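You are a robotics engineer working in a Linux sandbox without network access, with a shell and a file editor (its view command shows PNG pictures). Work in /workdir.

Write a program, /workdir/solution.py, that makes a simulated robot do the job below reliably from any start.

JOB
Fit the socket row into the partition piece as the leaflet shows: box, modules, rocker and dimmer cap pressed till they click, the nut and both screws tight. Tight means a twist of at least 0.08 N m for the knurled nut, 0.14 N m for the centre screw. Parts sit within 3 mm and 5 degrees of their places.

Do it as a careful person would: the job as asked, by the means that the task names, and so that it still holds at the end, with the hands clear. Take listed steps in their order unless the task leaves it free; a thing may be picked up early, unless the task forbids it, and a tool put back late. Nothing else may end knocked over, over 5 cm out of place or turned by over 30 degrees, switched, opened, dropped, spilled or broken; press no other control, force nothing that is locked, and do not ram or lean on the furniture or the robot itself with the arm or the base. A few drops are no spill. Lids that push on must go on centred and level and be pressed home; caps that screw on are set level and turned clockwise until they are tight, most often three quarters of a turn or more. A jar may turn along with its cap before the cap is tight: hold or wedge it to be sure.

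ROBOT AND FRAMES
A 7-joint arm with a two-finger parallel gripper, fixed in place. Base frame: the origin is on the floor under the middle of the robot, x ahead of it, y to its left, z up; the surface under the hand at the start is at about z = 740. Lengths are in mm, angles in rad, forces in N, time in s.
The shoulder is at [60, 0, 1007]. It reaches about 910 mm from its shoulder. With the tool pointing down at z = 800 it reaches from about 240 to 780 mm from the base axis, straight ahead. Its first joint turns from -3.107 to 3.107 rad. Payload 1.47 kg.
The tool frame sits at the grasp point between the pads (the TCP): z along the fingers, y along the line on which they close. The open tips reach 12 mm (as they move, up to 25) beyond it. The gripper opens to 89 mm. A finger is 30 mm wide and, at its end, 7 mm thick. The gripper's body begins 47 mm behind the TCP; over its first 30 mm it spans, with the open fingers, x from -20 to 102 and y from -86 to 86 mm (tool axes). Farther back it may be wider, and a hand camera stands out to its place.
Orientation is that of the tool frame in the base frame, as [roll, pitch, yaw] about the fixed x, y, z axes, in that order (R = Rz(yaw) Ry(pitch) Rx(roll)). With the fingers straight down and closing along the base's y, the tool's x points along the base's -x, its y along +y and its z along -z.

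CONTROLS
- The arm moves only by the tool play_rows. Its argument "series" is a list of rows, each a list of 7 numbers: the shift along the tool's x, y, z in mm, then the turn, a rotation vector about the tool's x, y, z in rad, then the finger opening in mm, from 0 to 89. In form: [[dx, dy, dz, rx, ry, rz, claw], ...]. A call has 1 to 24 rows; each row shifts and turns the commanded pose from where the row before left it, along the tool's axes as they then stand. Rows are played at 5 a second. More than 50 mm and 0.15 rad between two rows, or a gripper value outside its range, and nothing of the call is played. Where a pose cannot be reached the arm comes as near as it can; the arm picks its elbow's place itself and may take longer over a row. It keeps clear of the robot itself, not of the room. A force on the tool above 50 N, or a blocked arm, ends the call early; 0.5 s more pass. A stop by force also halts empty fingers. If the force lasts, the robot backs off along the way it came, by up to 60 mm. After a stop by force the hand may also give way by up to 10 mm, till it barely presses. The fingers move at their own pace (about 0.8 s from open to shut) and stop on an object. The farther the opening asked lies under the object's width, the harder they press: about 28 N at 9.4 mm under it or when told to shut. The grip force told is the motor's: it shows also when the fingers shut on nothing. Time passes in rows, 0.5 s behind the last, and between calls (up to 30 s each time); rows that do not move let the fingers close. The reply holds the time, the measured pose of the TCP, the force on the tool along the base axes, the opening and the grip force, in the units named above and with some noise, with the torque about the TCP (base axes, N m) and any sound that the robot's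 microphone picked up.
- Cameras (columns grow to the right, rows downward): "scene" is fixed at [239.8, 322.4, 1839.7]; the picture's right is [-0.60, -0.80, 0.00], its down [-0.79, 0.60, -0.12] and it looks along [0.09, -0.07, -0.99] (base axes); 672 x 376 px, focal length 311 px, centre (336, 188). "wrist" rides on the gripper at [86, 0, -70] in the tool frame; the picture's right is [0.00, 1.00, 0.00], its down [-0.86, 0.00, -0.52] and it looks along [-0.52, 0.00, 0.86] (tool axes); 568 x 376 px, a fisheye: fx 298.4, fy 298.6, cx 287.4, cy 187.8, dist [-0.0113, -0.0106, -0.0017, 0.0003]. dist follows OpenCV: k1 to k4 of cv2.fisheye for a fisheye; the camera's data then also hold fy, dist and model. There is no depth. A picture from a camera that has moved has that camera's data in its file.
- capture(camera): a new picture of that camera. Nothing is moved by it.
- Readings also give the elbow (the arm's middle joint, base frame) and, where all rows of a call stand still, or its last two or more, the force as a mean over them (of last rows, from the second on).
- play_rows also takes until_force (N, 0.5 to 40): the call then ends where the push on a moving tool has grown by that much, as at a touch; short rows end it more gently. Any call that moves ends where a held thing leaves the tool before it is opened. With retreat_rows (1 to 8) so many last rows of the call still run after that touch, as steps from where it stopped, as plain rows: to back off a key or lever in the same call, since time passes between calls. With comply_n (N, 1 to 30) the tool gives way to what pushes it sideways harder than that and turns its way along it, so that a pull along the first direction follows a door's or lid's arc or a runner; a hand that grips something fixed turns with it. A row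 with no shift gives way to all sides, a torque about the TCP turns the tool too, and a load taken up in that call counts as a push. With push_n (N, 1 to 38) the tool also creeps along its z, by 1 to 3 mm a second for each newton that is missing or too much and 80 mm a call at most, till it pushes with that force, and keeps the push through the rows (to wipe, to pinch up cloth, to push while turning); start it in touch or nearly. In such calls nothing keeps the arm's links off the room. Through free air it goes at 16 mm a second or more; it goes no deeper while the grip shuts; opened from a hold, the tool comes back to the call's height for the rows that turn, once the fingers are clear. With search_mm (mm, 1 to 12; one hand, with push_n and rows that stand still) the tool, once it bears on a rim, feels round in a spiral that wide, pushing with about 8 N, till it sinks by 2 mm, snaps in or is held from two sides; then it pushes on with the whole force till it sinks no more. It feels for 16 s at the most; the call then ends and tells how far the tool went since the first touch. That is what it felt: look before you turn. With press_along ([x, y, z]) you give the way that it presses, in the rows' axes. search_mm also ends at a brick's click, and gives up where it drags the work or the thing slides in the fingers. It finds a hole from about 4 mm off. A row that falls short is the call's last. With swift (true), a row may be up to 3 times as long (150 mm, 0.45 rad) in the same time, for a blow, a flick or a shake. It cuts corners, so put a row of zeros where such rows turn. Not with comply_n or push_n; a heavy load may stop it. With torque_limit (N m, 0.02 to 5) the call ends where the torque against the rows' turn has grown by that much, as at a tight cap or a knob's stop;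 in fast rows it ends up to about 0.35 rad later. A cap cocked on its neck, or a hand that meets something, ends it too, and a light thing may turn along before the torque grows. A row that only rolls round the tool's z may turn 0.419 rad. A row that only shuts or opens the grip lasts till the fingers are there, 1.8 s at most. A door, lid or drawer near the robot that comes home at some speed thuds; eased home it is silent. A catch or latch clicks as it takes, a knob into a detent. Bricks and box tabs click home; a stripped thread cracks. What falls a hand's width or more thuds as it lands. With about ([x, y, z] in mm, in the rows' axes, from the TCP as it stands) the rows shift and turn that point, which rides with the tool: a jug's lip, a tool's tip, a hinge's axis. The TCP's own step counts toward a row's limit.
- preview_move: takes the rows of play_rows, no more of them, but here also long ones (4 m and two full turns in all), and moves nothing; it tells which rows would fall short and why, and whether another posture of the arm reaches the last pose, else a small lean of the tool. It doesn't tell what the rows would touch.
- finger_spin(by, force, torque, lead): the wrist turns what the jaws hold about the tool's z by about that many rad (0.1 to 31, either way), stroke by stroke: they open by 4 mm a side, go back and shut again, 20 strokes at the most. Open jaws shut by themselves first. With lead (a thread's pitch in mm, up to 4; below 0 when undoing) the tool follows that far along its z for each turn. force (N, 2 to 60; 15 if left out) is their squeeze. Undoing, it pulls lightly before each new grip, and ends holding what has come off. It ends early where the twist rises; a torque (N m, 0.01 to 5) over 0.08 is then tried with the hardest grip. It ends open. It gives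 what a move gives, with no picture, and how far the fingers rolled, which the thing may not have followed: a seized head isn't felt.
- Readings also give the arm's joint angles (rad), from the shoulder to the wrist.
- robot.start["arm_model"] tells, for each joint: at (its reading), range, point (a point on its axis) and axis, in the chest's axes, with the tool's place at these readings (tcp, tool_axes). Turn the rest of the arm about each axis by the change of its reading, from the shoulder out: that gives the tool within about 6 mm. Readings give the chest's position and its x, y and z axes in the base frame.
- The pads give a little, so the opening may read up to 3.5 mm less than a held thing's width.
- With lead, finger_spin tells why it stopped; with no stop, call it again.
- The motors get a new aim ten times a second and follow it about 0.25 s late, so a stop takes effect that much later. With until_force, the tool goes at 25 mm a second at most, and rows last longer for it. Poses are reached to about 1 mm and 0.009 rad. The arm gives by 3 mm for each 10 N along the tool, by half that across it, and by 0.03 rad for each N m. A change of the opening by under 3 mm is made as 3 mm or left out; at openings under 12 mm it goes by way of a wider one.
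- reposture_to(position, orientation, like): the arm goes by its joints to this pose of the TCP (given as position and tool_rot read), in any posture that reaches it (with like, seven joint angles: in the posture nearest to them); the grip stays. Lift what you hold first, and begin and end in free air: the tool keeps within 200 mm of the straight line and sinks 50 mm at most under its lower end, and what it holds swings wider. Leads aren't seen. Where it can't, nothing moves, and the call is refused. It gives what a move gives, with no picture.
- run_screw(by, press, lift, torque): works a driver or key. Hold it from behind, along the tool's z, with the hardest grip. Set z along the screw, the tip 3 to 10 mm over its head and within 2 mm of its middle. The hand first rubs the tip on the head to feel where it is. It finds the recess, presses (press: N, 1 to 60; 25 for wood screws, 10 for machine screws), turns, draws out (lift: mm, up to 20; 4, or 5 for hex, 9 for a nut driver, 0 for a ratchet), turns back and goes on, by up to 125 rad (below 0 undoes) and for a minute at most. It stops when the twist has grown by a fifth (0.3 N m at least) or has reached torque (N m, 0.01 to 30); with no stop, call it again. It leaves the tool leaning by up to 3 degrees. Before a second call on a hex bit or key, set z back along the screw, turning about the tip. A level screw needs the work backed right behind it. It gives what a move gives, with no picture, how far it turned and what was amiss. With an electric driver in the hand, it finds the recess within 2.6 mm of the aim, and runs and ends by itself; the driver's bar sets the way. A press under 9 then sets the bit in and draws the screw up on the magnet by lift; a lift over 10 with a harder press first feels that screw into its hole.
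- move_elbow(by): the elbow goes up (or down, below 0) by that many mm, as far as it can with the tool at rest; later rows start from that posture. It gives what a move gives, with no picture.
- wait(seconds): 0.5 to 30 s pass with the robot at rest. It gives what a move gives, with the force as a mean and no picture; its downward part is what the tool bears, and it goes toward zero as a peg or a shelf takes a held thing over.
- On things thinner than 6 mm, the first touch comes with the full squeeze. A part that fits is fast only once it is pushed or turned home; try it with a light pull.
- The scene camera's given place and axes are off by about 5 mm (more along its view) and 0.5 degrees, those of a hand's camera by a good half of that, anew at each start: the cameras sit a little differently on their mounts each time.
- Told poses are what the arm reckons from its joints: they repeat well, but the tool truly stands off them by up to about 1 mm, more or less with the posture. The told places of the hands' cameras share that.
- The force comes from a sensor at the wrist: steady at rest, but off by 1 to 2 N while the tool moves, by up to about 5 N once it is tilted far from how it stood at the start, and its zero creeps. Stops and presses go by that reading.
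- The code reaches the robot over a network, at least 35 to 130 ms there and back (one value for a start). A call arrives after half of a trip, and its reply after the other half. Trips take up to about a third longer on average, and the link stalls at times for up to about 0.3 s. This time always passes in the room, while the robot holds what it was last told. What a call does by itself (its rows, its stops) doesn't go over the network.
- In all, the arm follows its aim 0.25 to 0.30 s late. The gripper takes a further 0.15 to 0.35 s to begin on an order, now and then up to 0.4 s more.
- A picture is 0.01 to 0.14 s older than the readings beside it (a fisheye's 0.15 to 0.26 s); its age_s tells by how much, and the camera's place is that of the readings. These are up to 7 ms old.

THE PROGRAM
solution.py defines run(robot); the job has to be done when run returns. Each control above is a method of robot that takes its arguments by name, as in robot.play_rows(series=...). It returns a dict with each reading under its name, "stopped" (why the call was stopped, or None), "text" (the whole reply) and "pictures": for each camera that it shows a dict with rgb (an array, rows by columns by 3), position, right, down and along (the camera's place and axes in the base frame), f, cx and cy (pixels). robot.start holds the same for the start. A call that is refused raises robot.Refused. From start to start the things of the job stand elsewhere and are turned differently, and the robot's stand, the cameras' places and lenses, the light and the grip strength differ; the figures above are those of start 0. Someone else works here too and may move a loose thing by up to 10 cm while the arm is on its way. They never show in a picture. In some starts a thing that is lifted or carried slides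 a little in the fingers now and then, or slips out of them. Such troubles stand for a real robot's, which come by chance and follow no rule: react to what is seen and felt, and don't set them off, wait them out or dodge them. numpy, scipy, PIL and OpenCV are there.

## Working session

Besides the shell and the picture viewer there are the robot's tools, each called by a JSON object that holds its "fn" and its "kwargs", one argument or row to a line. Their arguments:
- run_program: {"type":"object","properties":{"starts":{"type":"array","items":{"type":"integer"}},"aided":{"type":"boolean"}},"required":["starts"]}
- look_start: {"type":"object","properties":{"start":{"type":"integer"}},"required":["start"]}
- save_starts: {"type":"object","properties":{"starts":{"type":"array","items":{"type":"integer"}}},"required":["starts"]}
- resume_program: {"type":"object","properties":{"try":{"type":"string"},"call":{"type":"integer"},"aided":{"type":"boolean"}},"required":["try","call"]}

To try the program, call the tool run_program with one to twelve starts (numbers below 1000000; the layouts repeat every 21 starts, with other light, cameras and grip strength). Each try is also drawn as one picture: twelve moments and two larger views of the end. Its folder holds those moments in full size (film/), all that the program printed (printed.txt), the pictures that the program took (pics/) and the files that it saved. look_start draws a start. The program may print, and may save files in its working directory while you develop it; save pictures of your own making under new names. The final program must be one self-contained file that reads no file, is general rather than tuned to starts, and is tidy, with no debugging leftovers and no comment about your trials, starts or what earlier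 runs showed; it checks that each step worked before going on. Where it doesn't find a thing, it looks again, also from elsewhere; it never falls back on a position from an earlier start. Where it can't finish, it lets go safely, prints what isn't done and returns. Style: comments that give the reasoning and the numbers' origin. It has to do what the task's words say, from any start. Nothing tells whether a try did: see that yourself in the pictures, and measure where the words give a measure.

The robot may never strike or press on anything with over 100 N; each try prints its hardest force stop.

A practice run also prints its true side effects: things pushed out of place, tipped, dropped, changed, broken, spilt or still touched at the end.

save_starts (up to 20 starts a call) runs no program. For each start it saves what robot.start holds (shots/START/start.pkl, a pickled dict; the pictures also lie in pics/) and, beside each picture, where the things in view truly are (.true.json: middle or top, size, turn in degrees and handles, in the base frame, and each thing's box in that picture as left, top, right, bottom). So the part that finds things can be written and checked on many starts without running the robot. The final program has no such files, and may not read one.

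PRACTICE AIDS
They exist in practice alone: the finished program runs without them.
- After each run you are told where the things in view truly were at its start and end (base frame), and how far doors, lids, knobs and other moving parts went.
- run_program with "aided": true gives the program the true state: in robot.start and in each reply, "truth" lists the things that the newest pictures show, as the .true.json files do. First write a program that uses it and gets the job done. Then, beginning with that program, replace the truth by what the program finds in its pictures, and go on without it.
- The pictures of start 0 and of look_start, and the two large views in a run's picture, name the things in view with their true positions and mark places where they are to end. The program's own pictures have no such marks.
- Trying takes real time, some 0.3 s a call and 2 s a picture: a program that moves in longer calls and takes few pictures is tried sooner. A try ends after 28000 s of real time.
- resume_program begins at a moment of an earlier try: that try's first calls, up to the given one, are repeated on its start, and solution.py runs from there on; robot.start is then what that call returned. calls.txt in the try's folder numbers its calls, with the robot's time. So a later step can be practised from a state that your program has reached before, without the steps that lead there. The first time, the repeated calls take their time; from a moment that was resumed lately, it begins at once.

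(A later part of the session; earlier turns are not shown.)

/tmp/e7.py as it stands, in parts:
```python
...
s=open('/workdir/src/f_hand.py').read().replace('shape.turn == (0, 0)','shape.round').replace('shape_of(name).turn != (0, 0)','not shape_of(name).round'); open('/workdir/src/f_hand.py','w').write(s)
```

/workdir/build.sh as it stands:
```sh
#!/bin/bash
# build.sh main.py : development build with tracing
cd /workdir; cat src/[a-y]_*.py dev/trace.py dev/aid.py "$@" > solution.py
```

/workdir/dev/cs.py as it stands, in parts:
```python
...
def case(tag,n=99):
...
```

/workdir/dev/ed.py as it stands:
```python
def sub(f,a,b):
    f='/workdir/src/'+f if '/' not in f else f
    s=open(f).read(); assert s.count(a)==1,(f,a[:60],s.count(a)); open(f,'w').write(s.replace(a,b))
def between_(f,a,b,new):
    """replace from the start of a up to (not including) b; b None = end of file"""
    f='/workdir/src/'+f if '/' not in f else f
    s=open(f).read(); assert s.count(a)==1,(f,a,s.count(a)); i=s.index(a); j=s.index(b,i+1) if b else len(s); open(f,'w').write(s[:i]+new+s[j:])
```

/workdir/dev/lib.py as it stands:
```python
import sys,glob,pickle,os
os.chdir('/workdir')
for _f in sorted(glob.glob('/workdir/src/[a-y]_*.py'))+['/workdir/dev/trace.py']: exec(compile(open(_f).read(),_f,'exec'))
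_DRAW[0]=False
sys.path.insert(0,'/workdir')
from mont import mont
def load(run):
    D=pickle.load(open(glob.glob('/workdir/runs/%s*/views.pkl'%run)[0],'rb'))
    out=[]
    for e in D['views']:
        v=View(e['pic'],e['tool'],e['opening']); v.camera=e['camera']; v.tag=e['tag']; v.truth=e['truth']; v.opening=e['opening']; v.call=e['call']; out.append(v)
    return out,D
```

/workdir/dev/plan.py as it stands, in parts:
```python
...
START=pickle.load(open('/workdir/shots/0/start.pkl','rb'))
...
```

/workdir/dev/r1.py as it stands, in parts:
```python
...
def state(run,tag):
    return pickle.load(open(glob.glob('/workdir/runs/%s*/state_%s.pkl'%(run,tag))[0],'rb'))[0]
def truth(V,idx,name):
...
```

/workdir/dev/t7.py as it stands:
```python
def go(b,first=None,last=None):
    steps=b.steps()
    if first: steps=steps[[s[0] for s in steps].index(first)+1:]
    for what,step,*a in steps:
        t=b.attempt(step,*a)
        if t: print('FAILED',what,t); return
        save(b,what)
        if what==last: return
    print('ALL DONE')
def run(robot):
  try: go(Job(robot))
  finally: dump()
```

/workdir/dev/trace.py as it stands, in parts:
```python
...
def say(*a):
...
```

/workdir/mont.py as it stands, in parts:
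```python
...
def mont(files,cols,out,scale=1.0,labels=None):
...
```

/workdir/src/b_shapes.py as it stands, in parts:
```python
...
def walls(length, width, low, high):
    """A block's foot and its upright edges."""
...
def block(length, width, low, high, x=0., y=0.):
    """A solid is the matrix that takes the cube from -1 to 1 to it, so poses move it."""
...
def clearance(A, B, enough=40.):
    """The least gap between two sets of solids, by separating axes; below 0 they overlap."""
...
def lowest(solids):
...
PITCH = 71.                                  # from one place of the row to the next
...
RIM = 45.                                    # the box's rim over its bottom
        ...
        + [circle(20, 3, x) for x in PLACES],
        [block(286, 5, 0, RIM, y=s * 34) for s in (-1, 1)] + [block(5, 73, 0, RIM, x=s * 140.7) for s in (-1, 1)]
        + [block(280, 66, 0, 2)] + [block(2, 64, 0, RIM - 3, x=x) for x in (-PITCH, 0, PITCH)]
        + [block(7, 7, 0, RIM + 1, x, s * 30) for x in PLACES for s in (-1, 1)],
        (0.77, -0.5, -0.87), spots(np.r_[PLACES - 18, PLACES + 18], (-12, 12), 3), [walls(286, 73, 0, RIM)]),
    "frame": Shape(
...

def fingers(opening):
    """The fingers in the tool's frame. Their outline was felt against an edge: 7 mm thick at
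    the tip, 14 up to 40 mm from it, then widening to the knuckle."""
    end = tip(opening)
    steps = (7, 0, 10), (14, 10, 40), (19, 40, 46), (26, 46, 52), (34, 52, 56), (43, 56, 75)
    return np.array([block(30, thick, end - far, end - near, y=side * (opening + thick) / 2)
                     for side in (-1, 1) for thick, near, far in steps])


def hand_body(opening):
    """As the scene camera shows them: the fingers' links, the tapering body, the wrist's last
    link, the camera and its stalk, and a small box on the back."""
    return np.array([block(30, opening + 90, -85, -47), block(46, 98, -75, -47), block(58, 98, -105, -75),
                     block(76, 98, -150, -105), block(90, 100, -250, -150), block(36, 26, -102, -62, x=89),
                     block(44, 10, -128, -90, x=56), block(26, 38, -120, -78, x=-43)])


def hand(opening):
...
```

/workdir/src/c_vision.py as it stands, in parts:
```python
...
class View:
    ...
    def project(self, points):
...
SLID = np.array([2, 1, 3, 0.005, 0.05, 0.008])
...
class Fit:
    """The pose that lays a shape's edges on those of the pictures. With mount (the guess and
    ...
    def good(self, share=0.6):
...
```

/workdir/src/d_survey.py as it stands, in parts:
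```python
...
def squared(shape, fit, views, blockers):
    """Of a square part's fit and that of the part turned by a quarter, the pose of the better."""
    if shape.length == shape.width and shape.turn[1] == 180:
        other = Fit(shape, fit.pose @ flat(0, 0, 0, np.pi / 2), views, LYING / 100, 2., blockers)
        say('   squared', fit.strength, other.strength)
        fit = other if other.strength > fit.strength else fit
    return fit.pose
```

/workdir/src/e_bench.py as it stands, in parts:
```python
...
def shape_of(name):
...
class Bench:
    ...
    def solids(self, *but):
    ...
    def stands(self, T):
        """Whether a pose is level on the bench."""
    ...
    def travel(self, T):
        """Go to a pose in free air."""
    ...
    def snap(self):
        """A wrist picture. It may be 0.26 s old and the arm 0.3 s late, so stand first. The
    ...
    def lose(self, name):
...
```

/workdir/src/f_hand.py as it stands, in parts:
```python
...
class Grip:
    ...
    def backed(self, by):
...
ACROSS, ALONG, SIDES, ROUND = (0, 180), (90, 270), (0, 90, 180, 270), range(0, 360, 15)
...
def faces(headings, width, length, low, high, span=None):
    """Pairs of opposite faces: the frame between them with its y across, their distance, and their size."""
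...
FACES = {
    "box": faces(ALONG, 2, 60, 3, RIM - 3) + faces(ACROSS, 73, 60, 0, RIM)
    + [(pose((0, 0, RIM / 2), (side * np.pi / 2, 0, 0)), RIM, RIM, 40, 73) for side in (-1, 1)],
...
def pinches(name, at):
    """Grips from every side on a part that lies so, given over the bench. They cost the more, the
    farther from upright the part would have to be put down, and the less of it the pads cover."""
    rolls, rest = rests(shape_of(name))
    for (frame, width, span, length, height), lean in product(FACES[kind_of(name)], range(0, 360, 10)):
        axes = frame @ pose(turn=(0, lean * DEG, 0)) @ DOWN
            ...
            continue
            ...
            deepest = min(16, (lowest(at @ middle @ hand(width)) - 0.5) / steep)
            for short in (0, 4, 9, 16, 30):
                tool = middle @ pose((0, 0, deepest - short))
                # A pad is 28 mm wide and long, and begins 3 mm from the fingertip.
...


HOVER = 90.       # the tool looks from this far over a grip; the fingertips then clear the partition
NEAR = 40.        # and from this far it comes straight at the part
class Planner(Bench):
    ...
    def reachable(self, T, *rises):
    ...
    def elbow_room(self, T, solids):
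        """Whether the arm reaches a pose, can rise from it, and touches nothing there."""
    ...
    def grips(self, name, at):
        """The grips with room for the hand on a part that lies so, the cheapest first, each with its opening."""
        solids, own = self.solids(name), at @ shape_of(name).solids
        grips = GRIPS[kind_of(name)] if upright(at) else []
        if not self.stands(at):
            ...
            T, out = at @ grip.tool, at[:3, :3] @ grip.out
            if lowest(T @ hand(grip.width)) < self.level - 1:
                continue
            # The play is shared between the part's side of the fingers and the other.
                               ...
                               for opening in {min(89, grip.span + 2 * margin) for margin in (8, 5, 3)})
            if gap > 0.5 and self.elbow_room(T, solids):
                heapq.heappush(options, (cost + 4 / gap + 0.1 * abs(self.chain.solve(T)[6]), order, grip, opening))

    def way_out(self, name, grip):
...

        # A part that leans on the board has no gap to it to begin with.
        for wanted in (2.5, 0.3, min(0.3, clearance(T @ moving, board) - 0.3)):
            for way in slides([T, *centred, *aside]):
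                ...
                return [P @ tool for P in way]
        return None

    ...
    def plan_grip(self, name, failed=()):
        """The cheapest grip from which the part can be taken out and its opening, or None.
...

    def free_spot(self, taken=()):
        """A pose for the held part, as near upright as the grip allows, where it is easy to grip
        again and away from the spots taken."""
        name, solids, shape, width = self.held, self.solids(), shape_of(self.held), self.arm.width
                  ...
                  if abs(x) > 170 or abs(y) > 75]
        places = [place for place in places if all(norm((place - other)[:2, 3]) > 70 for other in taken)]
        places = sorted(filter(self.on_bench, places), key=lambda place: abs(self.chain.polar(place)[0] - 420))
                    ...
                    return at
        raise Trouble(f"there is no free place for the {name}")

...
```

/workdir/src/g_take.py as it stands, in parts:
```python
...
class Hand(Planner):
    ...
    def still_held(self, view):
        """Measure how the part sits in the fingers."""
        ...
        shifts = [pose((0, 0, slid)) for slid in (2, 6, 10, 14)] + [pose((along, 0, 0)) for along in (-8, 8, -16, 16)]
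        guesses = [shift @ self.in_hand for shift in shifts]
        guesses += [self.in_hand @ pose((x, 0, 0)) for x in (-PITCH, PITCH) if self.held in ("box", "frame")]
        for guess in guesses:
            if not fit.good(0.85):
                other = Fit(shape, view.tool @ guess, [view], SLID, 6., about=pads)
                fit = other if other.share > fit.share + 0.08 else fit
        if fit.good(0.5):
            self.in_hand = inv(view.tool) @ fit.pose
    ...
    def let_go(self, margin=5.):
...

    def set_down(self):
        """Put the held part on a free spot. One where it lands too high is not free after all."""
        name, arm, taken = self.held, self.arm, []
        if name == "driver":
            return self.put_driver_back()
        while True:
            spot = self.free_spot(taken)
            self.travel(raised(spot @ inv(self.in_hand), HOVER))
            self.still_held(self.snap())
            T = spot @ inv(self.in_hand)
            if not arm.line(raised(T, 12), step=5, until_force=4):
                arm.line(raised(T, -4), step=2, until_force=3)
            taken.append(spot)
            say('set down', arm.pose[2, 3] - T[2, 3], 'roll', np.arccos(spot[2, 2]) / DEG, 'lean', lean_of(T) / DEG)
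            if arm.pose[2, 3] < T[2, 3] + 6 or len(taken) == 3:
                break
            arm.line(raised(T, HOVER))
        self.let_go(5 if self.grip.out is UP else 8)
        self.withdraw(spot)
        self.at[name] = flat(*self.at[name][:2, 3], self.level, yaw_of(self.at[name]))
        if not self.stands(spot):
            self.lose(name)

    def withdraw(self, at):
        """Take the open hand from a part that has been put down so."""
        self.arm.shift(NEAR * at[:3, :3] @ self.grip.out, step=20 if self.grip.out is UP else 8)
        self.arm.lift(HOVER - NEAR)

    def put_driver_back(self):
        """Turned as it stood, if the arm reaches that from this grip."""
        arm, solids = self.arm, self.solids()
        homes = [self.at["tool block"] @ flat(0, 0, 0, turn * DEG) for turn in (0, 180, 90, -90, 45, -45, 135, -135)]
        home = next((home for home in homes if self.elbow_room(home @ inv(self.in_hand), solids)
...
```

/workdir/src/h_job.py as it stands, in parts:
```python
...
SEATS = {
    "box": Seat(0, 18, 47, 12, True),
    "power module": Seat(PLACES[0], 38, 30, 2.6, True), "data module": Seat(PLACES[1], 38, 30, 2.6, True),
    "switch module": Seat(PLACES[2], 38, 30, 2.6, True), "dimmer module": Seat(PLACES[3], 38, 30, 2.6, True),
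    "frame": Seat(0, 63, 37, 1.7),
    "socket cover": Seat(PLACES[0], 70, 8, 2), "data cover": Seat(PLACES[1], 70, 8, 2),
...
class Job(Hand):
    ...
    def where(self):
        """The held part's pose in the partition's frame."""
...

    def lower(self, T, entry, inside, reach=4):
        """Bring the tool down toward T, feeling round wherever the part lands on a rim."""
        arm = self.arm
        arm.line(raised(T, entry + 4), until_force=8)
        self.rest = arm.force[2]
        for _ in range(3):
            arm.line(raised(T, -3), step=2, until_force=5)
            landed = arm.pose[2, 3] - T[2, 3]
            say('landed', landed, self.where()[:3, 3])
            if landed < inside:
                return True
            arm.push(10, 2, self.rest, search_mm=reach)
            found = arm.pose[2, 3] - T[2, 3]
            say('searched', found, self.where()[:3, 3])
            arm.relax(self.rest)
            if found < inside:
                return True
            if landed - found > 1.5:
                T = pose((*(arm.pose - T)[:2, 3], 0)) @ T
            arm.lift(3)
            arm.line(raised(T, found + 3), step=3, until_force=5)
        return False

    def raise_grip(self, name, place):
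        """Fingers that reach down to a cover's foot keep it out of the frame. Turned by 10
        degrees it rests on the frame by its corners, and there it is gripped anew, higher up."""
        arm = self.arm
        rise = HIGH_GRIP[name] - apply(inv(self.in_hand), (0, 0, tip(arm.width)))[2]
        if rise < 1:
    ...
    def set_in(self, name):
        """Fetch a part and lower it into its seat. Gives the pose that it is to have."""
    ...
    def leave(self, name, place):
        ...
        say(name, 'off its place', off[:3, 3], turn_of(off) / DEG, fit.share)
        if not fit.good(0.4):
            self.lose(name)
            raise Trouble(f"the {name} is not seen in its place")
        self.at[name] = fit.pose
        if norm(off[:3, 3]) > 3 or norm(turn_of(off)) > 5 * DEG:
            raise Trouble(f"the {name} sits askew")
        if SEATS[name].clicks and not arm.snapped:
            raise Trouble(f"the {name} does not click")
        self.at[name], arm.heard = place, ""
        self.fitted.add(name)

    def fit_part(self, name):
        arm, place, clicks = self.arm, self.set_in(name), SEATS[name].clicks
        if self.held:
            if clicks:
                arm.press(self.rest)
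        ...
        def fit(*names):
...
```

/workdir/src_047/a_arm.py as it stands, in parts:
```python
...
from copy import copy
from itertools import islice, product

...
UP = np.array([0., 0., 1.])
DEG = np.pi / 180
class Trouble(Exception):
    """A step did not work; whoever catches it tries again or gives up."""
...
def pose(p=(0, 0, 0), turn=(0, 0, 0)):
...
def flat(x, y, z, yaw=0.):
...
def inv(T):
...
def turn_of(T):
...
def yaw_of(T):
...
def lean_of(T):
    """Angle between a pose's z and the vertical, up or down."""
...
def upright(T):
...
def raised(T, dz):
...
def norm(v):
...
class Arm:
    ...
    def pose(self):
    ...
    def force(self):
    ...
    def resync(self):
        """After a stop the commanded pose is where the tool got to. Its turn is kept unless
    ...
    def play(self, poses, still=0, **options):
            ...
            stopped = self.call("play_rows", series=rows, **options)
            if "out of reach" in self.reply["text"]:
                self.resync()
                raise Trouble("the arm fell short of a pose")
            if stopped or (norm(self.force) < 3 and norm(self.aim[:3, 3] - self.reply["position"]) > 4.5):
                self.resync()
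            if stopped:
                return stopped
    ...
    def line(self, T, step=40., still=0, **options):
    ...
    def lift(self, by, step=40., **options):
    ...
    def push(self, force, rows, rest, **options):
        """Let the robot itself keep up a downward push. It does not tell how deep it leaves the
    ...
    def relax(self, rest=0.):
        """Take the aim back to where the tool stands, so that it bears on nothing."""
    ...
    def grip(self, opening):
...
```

```bash
cd /workdir && grep -a -n -E "^grip rocker|fit .*rocker|INJECT rocker|FOUND rocker" runs/048_start43/trace.txt | sed -E 's/([0-9]\.[0-9])[0-9]+/\1/g; s/ +/ /g' | awk 'NR>=2' | grep -a -A22 -m1 "FOUND rocker" | cut -c1-170; cat dev/c32.py | head -50
```

```text
1588:FOUND rocker (array([673.0, 58.1, 748.1]), 179) truth None cpu 20
1589:grip rocker heading -7.0e-15 lean 29.5 opening 71.0 tool [-11.5 -0. -13.4] 55.0 False cost 58.9
1594: fit 167 ['rocker'] [673.2 58.4 754.2] [-178.6 -13.4 0.7] share 0.9 n 204 str 0.7
1596:grip rocker heading -90.0 lean 29.5 opening 71.0 tool [ -0. 11.8 -13.9] 55.0 False cost 59.5
1601: fit 168 ['rocker'] [673.1 58.3 753.7] [-136.3 117.0 1.4] share 0.9 n 204 str 0.7
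1603:grip rocker heading 180.0 lean 29.5 opening 71.0 tool [ 12.1 0. -14.4] 55.0 False cost 59.7
1608: fit 169 ['rocker'] [673.1 58.4 753.6] [ 13.7 -178.9 -1.3] share 0.9 n 204 str 0.7
1610:grip rocker heading 89.9 lean 29.5 opening 71.0 tool [ 0. -12.2 -14.5] 55.0 False cost 59.8
1615: fit 170 ['rocker'] [673.0 58.4 753.4] [-116.5 -135.9 -0.3] share 0.9 n 204 str 0.7
1617:grip rocker heading -7.0e-15 lean 29.5 opening 71.0 tool [-12.3 -0. -14.7] 55.0 False cost 59.9
1622: fit 171 ['rocker'] [673.0 58.2 753.9] [-178.6 -14.1 0.7] share 0.9 n 204 str 0.7
1624:grip rocker heading -90.0 lean 29.5 opening 71.0 tool [ -0. 12.0 -14.2] 55.0 False cost 59.6
1629: fit 172 ['rocker'] [672.9 58.2 754.3] [-136.8 116.5 1.4] share 0.9 n 204 str 0.7
1631:grip rocker heading 180.0 lean 29.5 opening 71.0 tool [ 11.8 0. -13.8] 55.0 False cost 59.5
1636: fit 173 ['rocker'] [673.1 58.3 754.1] [ 13.3 -179.0 -1.3] share 0.9 n 204 str 0.7
1646: fit 174 ['rocker'] [672.9 58.5 843.3] [ 13.9 -178.9 -1.3] share 0.8 n 180 str 0.5
1647: fit 175 ['rocker'] [673.8 59.0 845.2] [ 13.4 -178.3 -1.5] share 0.8 n 180 str 0.5
1648: fit 176 ['rocker'] [676.2 59.3 838.1] [ 13.7 -179.4 -1.5] share 0.8 n 185 str 0.5
1649: fit 177 ['rocker'] [676.3 58.8 835.2] [ 13.6 -179.3 -1.5] share 0.7 n 189 str 0.4
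1650: fit 178 ['rocker'] [679.6 59.3 834.9] [-13.5 178.4 1.5] share 0.6 n 191 str 0.3
1651: fit 179 ['rocker'] [667.3 58.0 838.5] [ 13.5 -178.4 -1.1] share 0.6 n 181 str 0.3
1652: fit 180 ['rocker'] [679.3 59.8 845.8] [-13.5 179.0 1.8] share 0.7 n 182 str 0.4
1653: fit 181 ['rocker'] [659.2 56.2 835.0] [ 13.8 -179.0 -1.2] share 0.4 n 171 str 0.2
from plan import *
rng=np.random.default_rng(int(sys.argv[1]))
CASES={'power module':[59,180],'dimmer module':[59,135],'socket cover':[180,90],'dimmer cover':[180],'rocker':[180],'cap':[90,180],'nut':[90],'box':[90,180],'frame':[180],'driver':[90]}
STABLE={'module':[(46,0),(100,59),(999,180)],'cover':[(75,0),(105,90),(999,180)],'rocker':[(75,0),(105,90),(999,180)],'cap':[(55,0),(125,90),(999,180)],'nut':[(66,0),(113,90),(999,0)],'box':[(64,0),(126,90),(999,180)],'frame':[(80,0),(98,90),(999,180)]}
for n,rolls in CASES.items():
  if sys.argv[2:] and n not in sys.argv[2:]: continue
  for roll in rolls:
    b=job(int(rng.integers(20))); W=b.at['partition']; sh=SHAPES[n]; t=time.time(); b.at.pop(n)
    for k in ('box','power module','data module'): 
        if n not in('box',) and k!=n: b.at[k]=W@SEATS[k].pose
    while True:
        R=flat(0,0,0,rng.uniform(0,6.28))@pose(turn=(roll*DEG,0,0))@flat(0,0,0,rng.integers(4)*np.pi/2*(sh.length==sh.width)); R=raised(R,-lowest(R@sh.solids))
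        P=W@pose((rng.uniform(-250,250),rng.uniform(-170,170),0))@R
        if clearance(P@sh.solids,b.solids())>2 and not clearance(P@sh.solids,W@block(340,150,0,60)[None])<0: break
    b.at[n]=P; msg='%s %s roll %d:'%(n,rel(b,n),roll)
    try:
      for k in range(5):
        p=b.plan_grip(n)
        if p is None:
            T,push=b.plan_rake(n); b.at[n]=pose(push)@b.at[n]; msg+=' rake'; continue
        g,op=p; T=b.at[n]@g.tool
        if g.fits: msg+=' FITS'; break
        msg+=' [w%d cost %.0f lean %+.0f'%(g.width,g.cost,lean_of(T)/DEG*np.sign(T[2,0]))
        b.held,b.in_hand,b.grip,b.gripped=n,inv(g.tool),g,g.width; b.arm.reply['width']=g.width; del b.at[n]
        if n=='driver':
            T=b.at['tool block']@g.tool; msg+=' in block lean %.0f reach %s]'%(lean_of(T)/DEG*np.sign(T[2,0]),[b.elbow_room(b.at['tool block']@flat(0,0,0,a*DEG)@g.tool,b.solids()) for a in (0,180,90,-90)]); break
        S=b.free_spot(); b.held=None; T=S@g.tool; r=np.arccos(np.clip(S[2,2],-1,1))/DEG
        end=[e for lim,e in STABLE[n.split()[-1]] if r<lim][0]
        msg+=' -> roll %.0f lean %+.0f ends %d]'%(r,lean_of(T)/DEG*np.sign(T[2,0]),end)
        ax=np.cross(S[:3,2],UP); ax=ax/(norm(ax)+1e-9) if norm(ax)>1e-3 else S[:3,0]
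        R=pose(turn=ax*(r-end)*DEG)@pose(turn=turn_of(S)); b.at[n]=pose((*S[:2,3],b.level-lowest(R@sh.solids)))@R
    except Trouble as e: msg+=' '+str(e)
    print(msg,'%.0fs'%(time.time()-t),flush=True)
```

```bash
cd /workdir && cat dev/plan.py; grep -a -A1 -E "^TROUBLE (there is no|a pose is|the arm)" runs/048*/trace.txt | grep -v "^--" | sed -E 's/runs.048_//; s/.trace.txt//' | paste - - | awk '{k=$1 $2 $3 $4 $5 $6 $7 $8 $9; if(k!=p) print; p=k}' | cut -c1-150
```

```text
from lib import *
import time
WORLDS=pickle.load(open('/workdir/dev/worlds.pkl','rb'))
START=pickle.load(open('/workdir/shots/0/start.pkl','rb'))
class R: start=START
def job(s):
    b=Job(R); W,at=WORLDS[s]; b.level=739.8; b.at['partition']=W
    ren={'screw 1':SCREWS[0],'screw 2':SCREWS[1],'cross screwdriver':'hand driver'}
    for n,T in at.items():
        n=ren.get(n,n)
        if kind_of(n) in SHAPES and n!='partition': b.at[n]=T
    for n in('driver','tool block'): b.at[n]=W@pose((-440,100,0))
    b.at['strip']=W@pose((300,68,0)); b.arm.reply=dict(START)
    return b
def rel(b,n):
    T=inv(b.at['partition'])@b.at[n]; return '(%.0f,%.0f,%.0f°)'%(T[0,3],T[1,3],yaw_of(T)/DEG)
if __name__=='__main__':
  for s in map(int,sys.argv[1:]) if sys.argv[1:] else range(20):
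    b=job(s); W=b.at['partition']; t0=time.time()
    inside=sorted([n for n in (*PARTS,*SCREWS) if n in b.at and b.in_opening(n)],key=lambda n:-shape_of(n).height)
    msg=[]
    for n in list(inside)+["box","power module","data module","switch module","dimmer module","frame","socket cover","data cover",*SCREWS,"driver","rocker","dimmer cover","nut","cap"]:
        if n not in b.at: continue
        tag='*' if n in inside else ''
        try:
            p=b.plan_grip(n)
            if p is None:
                T,push=b.plan_rake(n); msg.append('%s%s RAKE lean%.0f %s'%(n,rel(b,n),lean_of(T)/DEG,(inv(W)[:3,:3]@push)[:2])); b.at[n]=pose(push)@b.at[n]; p=b.plan_grip(n)
            g,op=p; tool,fits=g.tool,g.fits; way=b.way_out(n,g)
            if (not fits and n!='frame' and (g.span>g.width or lean_of(tool)>.5)) or tag or len(way)>2: msg.append('%s%s%s %s h%.0f lean%.0f op%.0f way%d'%(tag,n,rel(b,n),'fit' if fits else 'stage',yaw_of(tool)/DEG,lean_of(tool)/DEG,op,len(way)))
            if not fits or tag:
                b.held,b.in_hand,b.grip,b.gripped=n,inv(tool),g,g.width; b.arm.reply['width']=g.width; b.lose(n); b.at[n]=b.free_spot(); b.held=None
                if not b.plan_grip(n)[0].fits: msg.append(n+' STAGED BADLY')
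        except Trouble as t: msg.append('%s%s %s'%(tag,n,t)); b.held=None
        if tag: inside.remove(n)
        elif n in SEATS: b.at[n]=W@SEATS[n].pose
        elif n!='driver': b.at.pop(n,0)
    print(s,'%.0fs'%(time.time()-t0),'; '.join(msg),flush=True)
start43:TROUBLE there is no room to grip the dimmer cover	start43-== saved trouble1376 at call 1376
start43:TROUBLE there is no room to grip the nut	start43-== saved trouble1570 at call 1570
start46:TROUBLE a pose is out of reach	start46-== saved trouble368 at call 368
start51:TROUBLE a pose is out of reach	start51-== saved trouble768 at call 768
start51:TROUBLE there is no room to grip the nut	start51-== saved trouble1156 at call 1156
start52:TROUBLE the arm fell short of a pose	start52-== saved trouble92 at call 92
start52:TROUBLE there is no room to grip the box	start52-== saved trouble145 at call 145
```

```bash
cd /workdir && cat > /tmp/e.py <<'EOF'
import sys; sys.path.insert(0,'/workdir/dev')
from ed import *
sub('d_survey.py','''    if shape.length == shape.width and shape.turn[1] == 180:''','''    if shape.length == shape.width and shape.turn[1] == 180 and upright(fit.pose):''')
sub('d_survey.py','fit = other if other.strength > fit.strength else fit','fit = other if other.strength > fit.strength + 0.003 else fit')
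sub('f_hand.py','''            if gap > 0.5 and self.elbow_room(T, solids):''','''            if gap > 0.5 and self.elbow_room(T, solids) and self.reachable(at @ grip.backed(NEAR), HOVER - NEAR):''')
sub('f_hand.py','''            for short in (0, 4, 9, 16, 30):
                tool = middle @ pose((0, 0, deepest - short))''','''            for depth in deepest - np.r_[0:17:2, 22, 30]:
                tool = middle @ pose((0, 0, depth))''')
EOF
python3 /tmp/e.py; cat > dev/st.py <<'EOF'
from plan import *
def state(run,tag):
    d,ch,aim,opening,n=pickle.load(open(glob.glob('/workdir/runs/%s*/state_%s.pkl'%(run,tag.replace(' ','_')))[0],'rb'))
    b=Job(R); b.__dict__.update(d); b.chain.__dict__.update(ch); b.arm.reply=dict(START); b.arm.aim=aim
    return b
def show(b,n):
    T=inv(b.at['partition'])@b.at[n]; return '%s at %s turn %s'%(n,T[:3,3].round(1),(turn_of(T)/DEG).round(1))
if __name__=='__main__':
  for a in sys.argv[1:]:
    run,tag,n=a.split(':'); b=state(run,tag); t=time.time(); print(run,show(b,n),'gap %.1f'%clearance(b.at[n]@shape_of(n).solids,b.solids(n)))
    G=list(islice(b.grips(n,b.at[n]),12)); p=b.plan_grip(n)
    print('   grips',len(G),[round(g.cost) for g,_ in G[:5]],'plan',p and (p[0].cost,p[0].width,p[1],round(lean_of(b.at[n]@p[0].tool)/DEG),p[0].tool[:3,3]),'%.0fs'%(time.time()-t))
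EOF
cd dev; python3 st.py "048_start43:trouble1376:dimmer cover" 048_start43:trouble1570:nut "048_start46:trouble368:dimmer module" 048_start51:trouble768:rocker 048_start51:trouble1156:nut 048_start52:trouble145:box
```

```text
048_start43 dimmer cover at [107.   -0.6  66.9] turn [ -0.1  -1.2 179.7] gap -3.5
   grips 0 [] plan None 56s
048_start43 nut at [-797.9  198.3    9.5] turn [-53.3   1.6   3.9] gap 40.0
   grips 0 [] plan None 19s
048_start46 dimmer module at [125.4   4.8  60.6] turn [  58.1  -16.7 -126.6] gap -0.9
   grips 6 [29, 29, 30, 30, 30] plan (np.float64(28.893442561476043), 70, 76, 27, array([-28.35,   0.  ,  36.14])) 104s
048_start51 rocker at [-23.5 133.7  14.4] turn [ -38.8 -175.5    0.6] gap 23.1
   grips 12 [54, 53, 55, 55, 55] plan (np.float64(53.50676069822648), 55.0, 65.0, 40, array([ 16.48,  -0.  , -13.03])) 6s
048_start51 nut at [71.2 57.7 62. ] turn [   1.3    1.5 -115.1] gap -0.8
   grips 10 [26, 26, 26, 26, 26] plan (np.float64(26.418678822725784), 21, 31, 2, array([-7.73, -2.07, 27.79])) 189s
048_start52 box at [ 0.6  1.1 43.1] turn [ 4.5 -3.2 -0.1] gap -3.1
   grips 12 [0, 12, 12, 12, 12] plan None 15s
```

```bash
cd /workdir/dev && cat > /tmp/x.py <<'EOF'
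import sys; sys.path.insert(0,'/workdir/dev')
from r4 import *
c=case('048_43_01',24); p=np.array(c['truth']['centre']); print(c['truth']); ims=[]
for i in (21,22):
    v=c['V'][i]; u=v.project(p); ims.append(cv2.resize(cv2.getRectSubPix(v.data['rgb'][...,::-1].copy(),(400,170),tuple(u)),None,fx=2.4,fy=2.4,interpolation=cv2.INTER_CUBIC))
mont(ims,1,'v/a.png',1.0)
EOF
python3 /tmp/x.py
```

```text
{'name': 'cavity box', 'centre': [494.0, -10.0, 810.0], 'size': [286.0, 73.0, 50.0], 'yaw': -90.0, 'tilt': 34, 'foot_top_z': [768.0, 851.0]}
```

View /workdir/v/a.png

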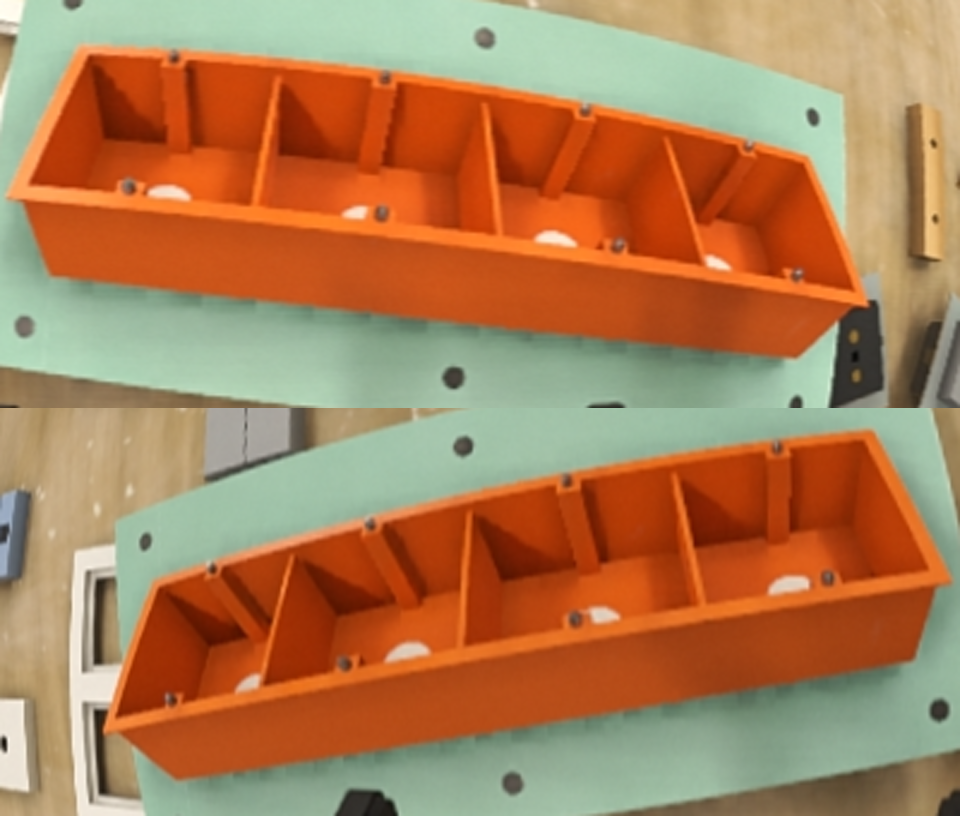

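```bash
cd /workdir && cat > /tmp/e.py <<'EOF'
import sys; sys.path.insert(0,'/workdir/dev')
from ed import *
sub('b_shapes.py','''        [block(286, 5, 0, RIM, y=s * 34) for s in (-1, 1)] + [block(5, 73, 0, RIM, x=s * 140.7) for s in (-1, 1)]
''','''        [block(280.4, 2, 0, RIM, y=s * 32.4) for s in (-1, 1)] + [block(2, 66.8, 0, RIM, x=s * 139.2) for s in (-1, 1)]
        + [block(286, 5, RIM - 1, RIM, y=s * 34) for s in (-1, 1)] + [block(5, 73, RIM - 1, RIM, x=s * 140.7) for s in (-1, 1)]
''')
sub('b_shapes.py','[walls(286, 73, 0, RIM)]','[walls(280.4, 66.8, 0, RIM - 1)]')
sub('f_hand.py','faces(ACROSS, 73, 60, 0, RIM)','faces(ACROSS, 67, 60, 0, RIM, 73)')
# cheaper planning
sub('f_hand.py','''        solids, own = self.solids(name), at @ shape_of(name).solids
        grips =''','''        solids, own = self.solids(name), at @ shape_of(name).solids
        grips =''')
sub('f_hand.py','''            if lowest(T @ hand(grip.width)) < self.level - 1:
                continue''','''            if lowest(T @ hand(grip.width)) < self.level - 1 or clearance(T @ fingers(grip.width), solids, 1.) < 0.5:
                continue''')
sub('b_shapes.py','''def fingers(opening):''','''@lru_cache
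def fingers(opening):''')
sub('b_shapes.py','''def hand_body(opening):''','''@lru_cache
def hand_body(opening):''')
sub('a_arm.py','''from itertools import''','''from functools import lru_cache
from itertools import''')
# a shortfall matters only if it is large
sub('a_arm.py','''            if "out of reach" in self.reply["text"]:
                self.resync()
                raise Trouble("the arm fell short of a pose")
            if stopped or (norm(self.force) < 3 and norm(self.aim[:3, 3] - self.reply["position"]) > 4.5):
                self.resync()
''','''            astray = norm(self.aim[:3, 3] - self.reply["position"]) > 4.5
            if stopped or (astray and norm(self.force) < 3):
                self.resync()
            if "out of reach" in self.reply["text"] and astray:
                raise Trouble("the arm fell short of a pose")
''')
between_('h_job.py','    def lower(self','    def raise_grip','''    def lower(self, T, entry, inside, reach=4):
        """Bring the tool down toward T. A part that only grazes a rim slides on at the next
        try; one that stays on it is felt round."""
        arm, before = self.arm, np.inf
        arm.line(raised(T, entry + 4), until_force=8)
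        self.rest = arm.force[2]
        for _ in range(6):
            arm.line(raised(T, -3), step=2, until_force=5)
            landed = arm.pose[2, 3] - T[2, 3]
            say('landed', landed, self.where()[:3, 3])
            if landed < inside:
                return True
            if landed < before - 1.5 and landed > 15:
                before = landed
                continue
            arm.push(10, 2, self.rest, search_mm=reach)
            found = arm.pose[2, 3] - T[2, 3]
            say('searched', found, self.where()[:3, 3])
            arm.relax(self.rest)
            if found < inside:
                return True
            if landed - found > 1.5:
                T = pose((*(arm.pose - T)[:2, 3], 0)) @ T
            arm.lift(3)
            arm.line(raised(T, found + 3), step=3, until_force=5)
        return False

''')
sub('g_take.py','''        guesses = [shift @ self.in_hand for shift in shifts]
        guesses += [self.in_hand @ pose((x, 0, 0)) for x in (-PITCH, PITCH) if self.held in ("box", "frame")]
        for guess in guesses:
            if not fit.good(0.85):
                other = Fit(shape, view.tool @ guess, [view], SLID, 6., about=pads)
                fit = other if other.share > fit.share + 0.08 else fit
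''','''        guesses = [(shift @ self.in_hand, 0) for shift in shifts]
        guesses += [(self.in_hand @ pose((x, 0, 0)), 0.9) for x in (-PITCH, PITCH) if self.held in ("box", "frame")]
        for guess, least in guesses:
            if not fit.good(0.85):
                other = Fit(shape, view.tool @ guess, [view], SLID, 6., about=pads)
                fit = other if other.share > max(least, fit.share + 0.08) else fit
''')
between_('g_take.py','    def set_down(self):','    def withdraw','''    def set_down(self):
        """Put the held part on a free spot. If it lands too high, something may lie there; if it
        does so on a second spot too, it hangs otherwise than was thought."""
        name, arm = self.held, self.arm
        if name == "driver":
            return self.put_driver_back()
        spot = self.free_spot()
        if spot is None:
            raise Trouble(f"there is no free place for the {name}")
        even = self.touch_down(spot)
        other = None if even else self.free_spot(spot)
        if other is not None:
            arm.lift(HOVER)
            spot, even = other, self.touch_down(other)
        self.let_go(5 if self.grip.out is UP else 8)
        self.withdraw(spot)
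        self.at[name] = flat(*self.at[name][:2, 3], self.level, yaw_of(self.at[name]))
        if not (even and self.stands(spot)):
            self.lose(name)

    def touch_down(self, spot):
        """Lower the held part onto a spot. Gives whether it lands at the right height."""
        arm = self.arm
        self.travel(raised(spot @ inv(self.in_hand), HOVER))
        self.still_held(self.snap())
        T = spot @ inv(self.in_hand)
        if not arm.line(raised(T, 12), step=5, until_force=4):
            arm.line(raised(T, -4), step=2, until_force=3)
        say('set down', arm.pose[2, 3] - T[2, 3], 'roll', np.arccos(spot[2, 2]) / DEG, 'lean', lean_of(T) / DEG)
        return arm.pose[2, 3] < T[2, 3] + 6

''')
sub('f_hand.py','''    def free_spot(self, taken=()):
        """A pose for the held part, as near upright as the grip allows, where it is easy to grip
        again and away from the spots taken."""''','''    def free_spot(self, taken=None):
        """A pose for the held part, as near upright as the grip allows, where it is easy to grip
        again and away from a spot that is taken; or None."""''')
sub('f_hand.py','if all(norm((place - other)[:2, 3]) > 70 for other in taken)]','if taken is None or norm((place - taken)[:2, 3]) > 70]')
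sub('f_hand.py','''        raise Trouble(f"there is no free place for the {name}")''','''        return None''')
# a part that has clicked is left in its seat
sub('h_job.py','''        arm, place, clicks = self.arm, self.set_in(name), SEATS[name].clicks
        if self.held:
''','''        arm, clicks = self.arm, SEATS[name].clicks
        # After a trouble, a part that has clicked already is left where it is.
        place = self.at["partition"] @ SEATS[name].pose if arm.snapped and name in self.at else self.set_in(name)
        if self.held:
''')
sub('h_job.py','''        if not fit.good(0.4):
            self.lose(name)
            raise Trouble(f"the {name} is not seen in its place")
        self.at[name] = fit.pose
''','''        self.at[name], snapped, arm.heard = fit.pose, arm.snapped, ""
        if not fit.good(0.4):
            self.lose(name)
            raise Trouble(f"the {name} is not seen in its place")
''')
sub('h_job.py','''        if SEATS[name].clicks and not arm.snapped:
            raise Trouble(f"the {name} does not click")
        self.at[name], arm.heard = place, ""
''','''        if SEATS[name].clicks and not snapped:
            raise Trouble(f"the {name} does not click")
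        self.at[name] = place
''')
EOF
python3 /tmp/e.py; cd dev; python3 st.py "048_start46:trouble368:dimmer module" 048_start51:trouble1156:nut 048_start52:trouble145:box
```

```text
048_start46 dimmer module at [125.4   4.8  60.6] turn [  58.1  -16.7 -126.6] gap -0.9
   grips 6 [29, 29, 30, 30, 30] plan (np.float64(28.893442561476043), 70, 76, 27, array([-28.35,   0.  ,  36.14])) 13s
048_start51 nut at [71.2 57.7 62. ] turn [   1.3    1.5 -115.1] gap -0.8
   grips 10 [26, 26, 26, 26, 26] plan (np.float64(26.418678822725784), 21, 31, 2, array([-7.73, -2.07, 27.79])) 17s
048_start52 box at [ 0.6  1.1 43.1] turn [ 4.5 -3.2 -0.1] gap -0.1
   grips 12 [0, 12, 12, 12, 12] plan None 19s
```

```bash
cd /workdir && cat > /tmp/e.py <<'EOF'
import sys; sys.path.insert(0,'/workdir/dev')
from ed import *
sub('f_hand.py','''        # A part that leans on the board has no gap to it to begin with.
        for wanted in (2.5, 0.3, min(0.3, clearance(T @ moving, board) - 0.3)):''','''        # A part that leans on the board has no gap to it to begin with, and one that hangs
        # in the opening is guided by it as far as the hand gives.
        give = 3 if lowest(T @ shape_of(name).solids) > self.level + 7 else 0.3
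        for wanted in (2.5, 0.3, min(0.3, clearance(T @ moving, board) - give)):''')
EOF
python3 /tmp/e.py; cd dev; python3 st.py 048_start52:trouble145:box; cd ..; (cd dev; OMP_NUM_THREADS=1 timeout 500 python3 plan.py 0 1 2 3 4 5 6 7 8 9 > /tmp/o1 2>&1 & OMP_NUM_THREADS=1 timeout 500 python3 plan.py 10 11 12 13 14 15 16 17 18 19 > /tmp/o2 2>&1; wait); cat /tmp/o1 /tmp/o2 | cut -c1-330
```

```text
048_start52 box at [ 0.6  1.1 43.1] turn [ 4.5 -3.2 -0.1] gap -0.1
   grips 12 [0, 12, 12, 12, 12] plan (np.float64(0.0), 2, np.float64(18.0), 5, array([-0.  ,  0.  , 44.64])) 3s
0 25s second screw(326,185,83°) stage h0 lean36 op25 way2
1 12s *cap(20,9,-40°) fit h135 lean0 op52 way2; power module(208,-37,-74°) fit h90 lean0 op62 way5
2 15s nut(100,4,-150°) RAKE lean30 [-45.   0.]; *nut(55,4,-150°) fit h-120 lean0 op37 way2
3 19s *cap(-33,-2,163°) fit h-75 lean0 op52 way2; data cover(-346,99,28°) fit h0 lean0 op71 way3
4 18s *cap(-45,-16,12°) stage h75 lean0 op52 way6; first screw(66,118,-47°) stage h180 lean0 op19 way2
5 23s *nut(-34,-6,169°) fit h-75 lean0 op37 way2; second screw(344,54,-138°) stage h180 lean0 op25 way2; rocker(-248,289,-20°) stage h90 lean48 op71 way2
6 16s rocker(-81,-3,77°) RAKE lean30 [45.  0.]; *rocker(-36,-3,77°) stage h15 lean0 op75 way2; *first screw(25,-8,45°) stage h30 lean0 op23 way2
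7 13s *nut(24,1,-109°) fit h-165 lean0 op37 way2; second screw(207,-1,126°) stage h180 lean24 op19 way2
8 12s *first screw(44,1,-24°) stage h120 lean0 op32 way2
9 22s *cap(-3,11,-72°) fit h165 lean0 op52 way2; second screw(129,-1,-33°) RAKE lean40 [-70.  -0.]; *second screw(59,-1,-33°) stage h135 lean0 op31 way2
10 13s 
11 15s *dimmer module(102,-1,92°) stage h0 lean0 op26 way47
12 20s nut(-91,-2,119°) RAKE lean24 [45. -0.]; *nut(-46,-2,119°) fit h-30 lean0 op37 way2; first screw(49,112,-13°) stage h120 lean0 op32 way2; rocker(-355,220,-19°) stage h105 lean24 op81 way2
13 20s *cap(43,11,-115°) fit h-150 lean0 op46 way2; switch module(330,158,21°) stage h0 lean36 op86 way2
14 11s 
15 22s switch module(313,138,-113°) stage h180 lean36 op86 way2; data cover(-345,125,32°) stage h105 lean12 op81 way2; first screw(373,51,112°) stage h0 lean48 op25 way2; second screw(98,121,-142°) stage h-165 lean0 op21 way3
16 15s *second screw(-63,-11,-89°) stage h180 lean0 op25 way2; rocker(-32,116,-149°) stage h-105 lean0 op81 way2
17 19s first screw(-30,126,-43°) stage h180 lean0 op19 way2; second screw(165,-151,-127°) stage h180 lean0 op25 way2; rocker(-290,243,-29°) stage h180 lean36 op71 way2
18 16s *first screw(-3,-3,178°) stage h-75 lean0 op27 way2; rocker(-378,245,-88°) stage h-165 lean24 op81 way2
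19 21s first screw(-66,120,-87°) stage h180 lean12 op25 way2; dimmer cover(-329,222,104°) stage h0 lean36 op71 way2
```

```bash
cd /workdir && cp -r src src_049 && ./build.sh dev/t7.py && python3 -c "import ast;ast.parse(open('solution.py').read())" && python3 -m pyflakes solution.py 2>&1 | head
```

```text
python3.13: No module named pyflakes
```

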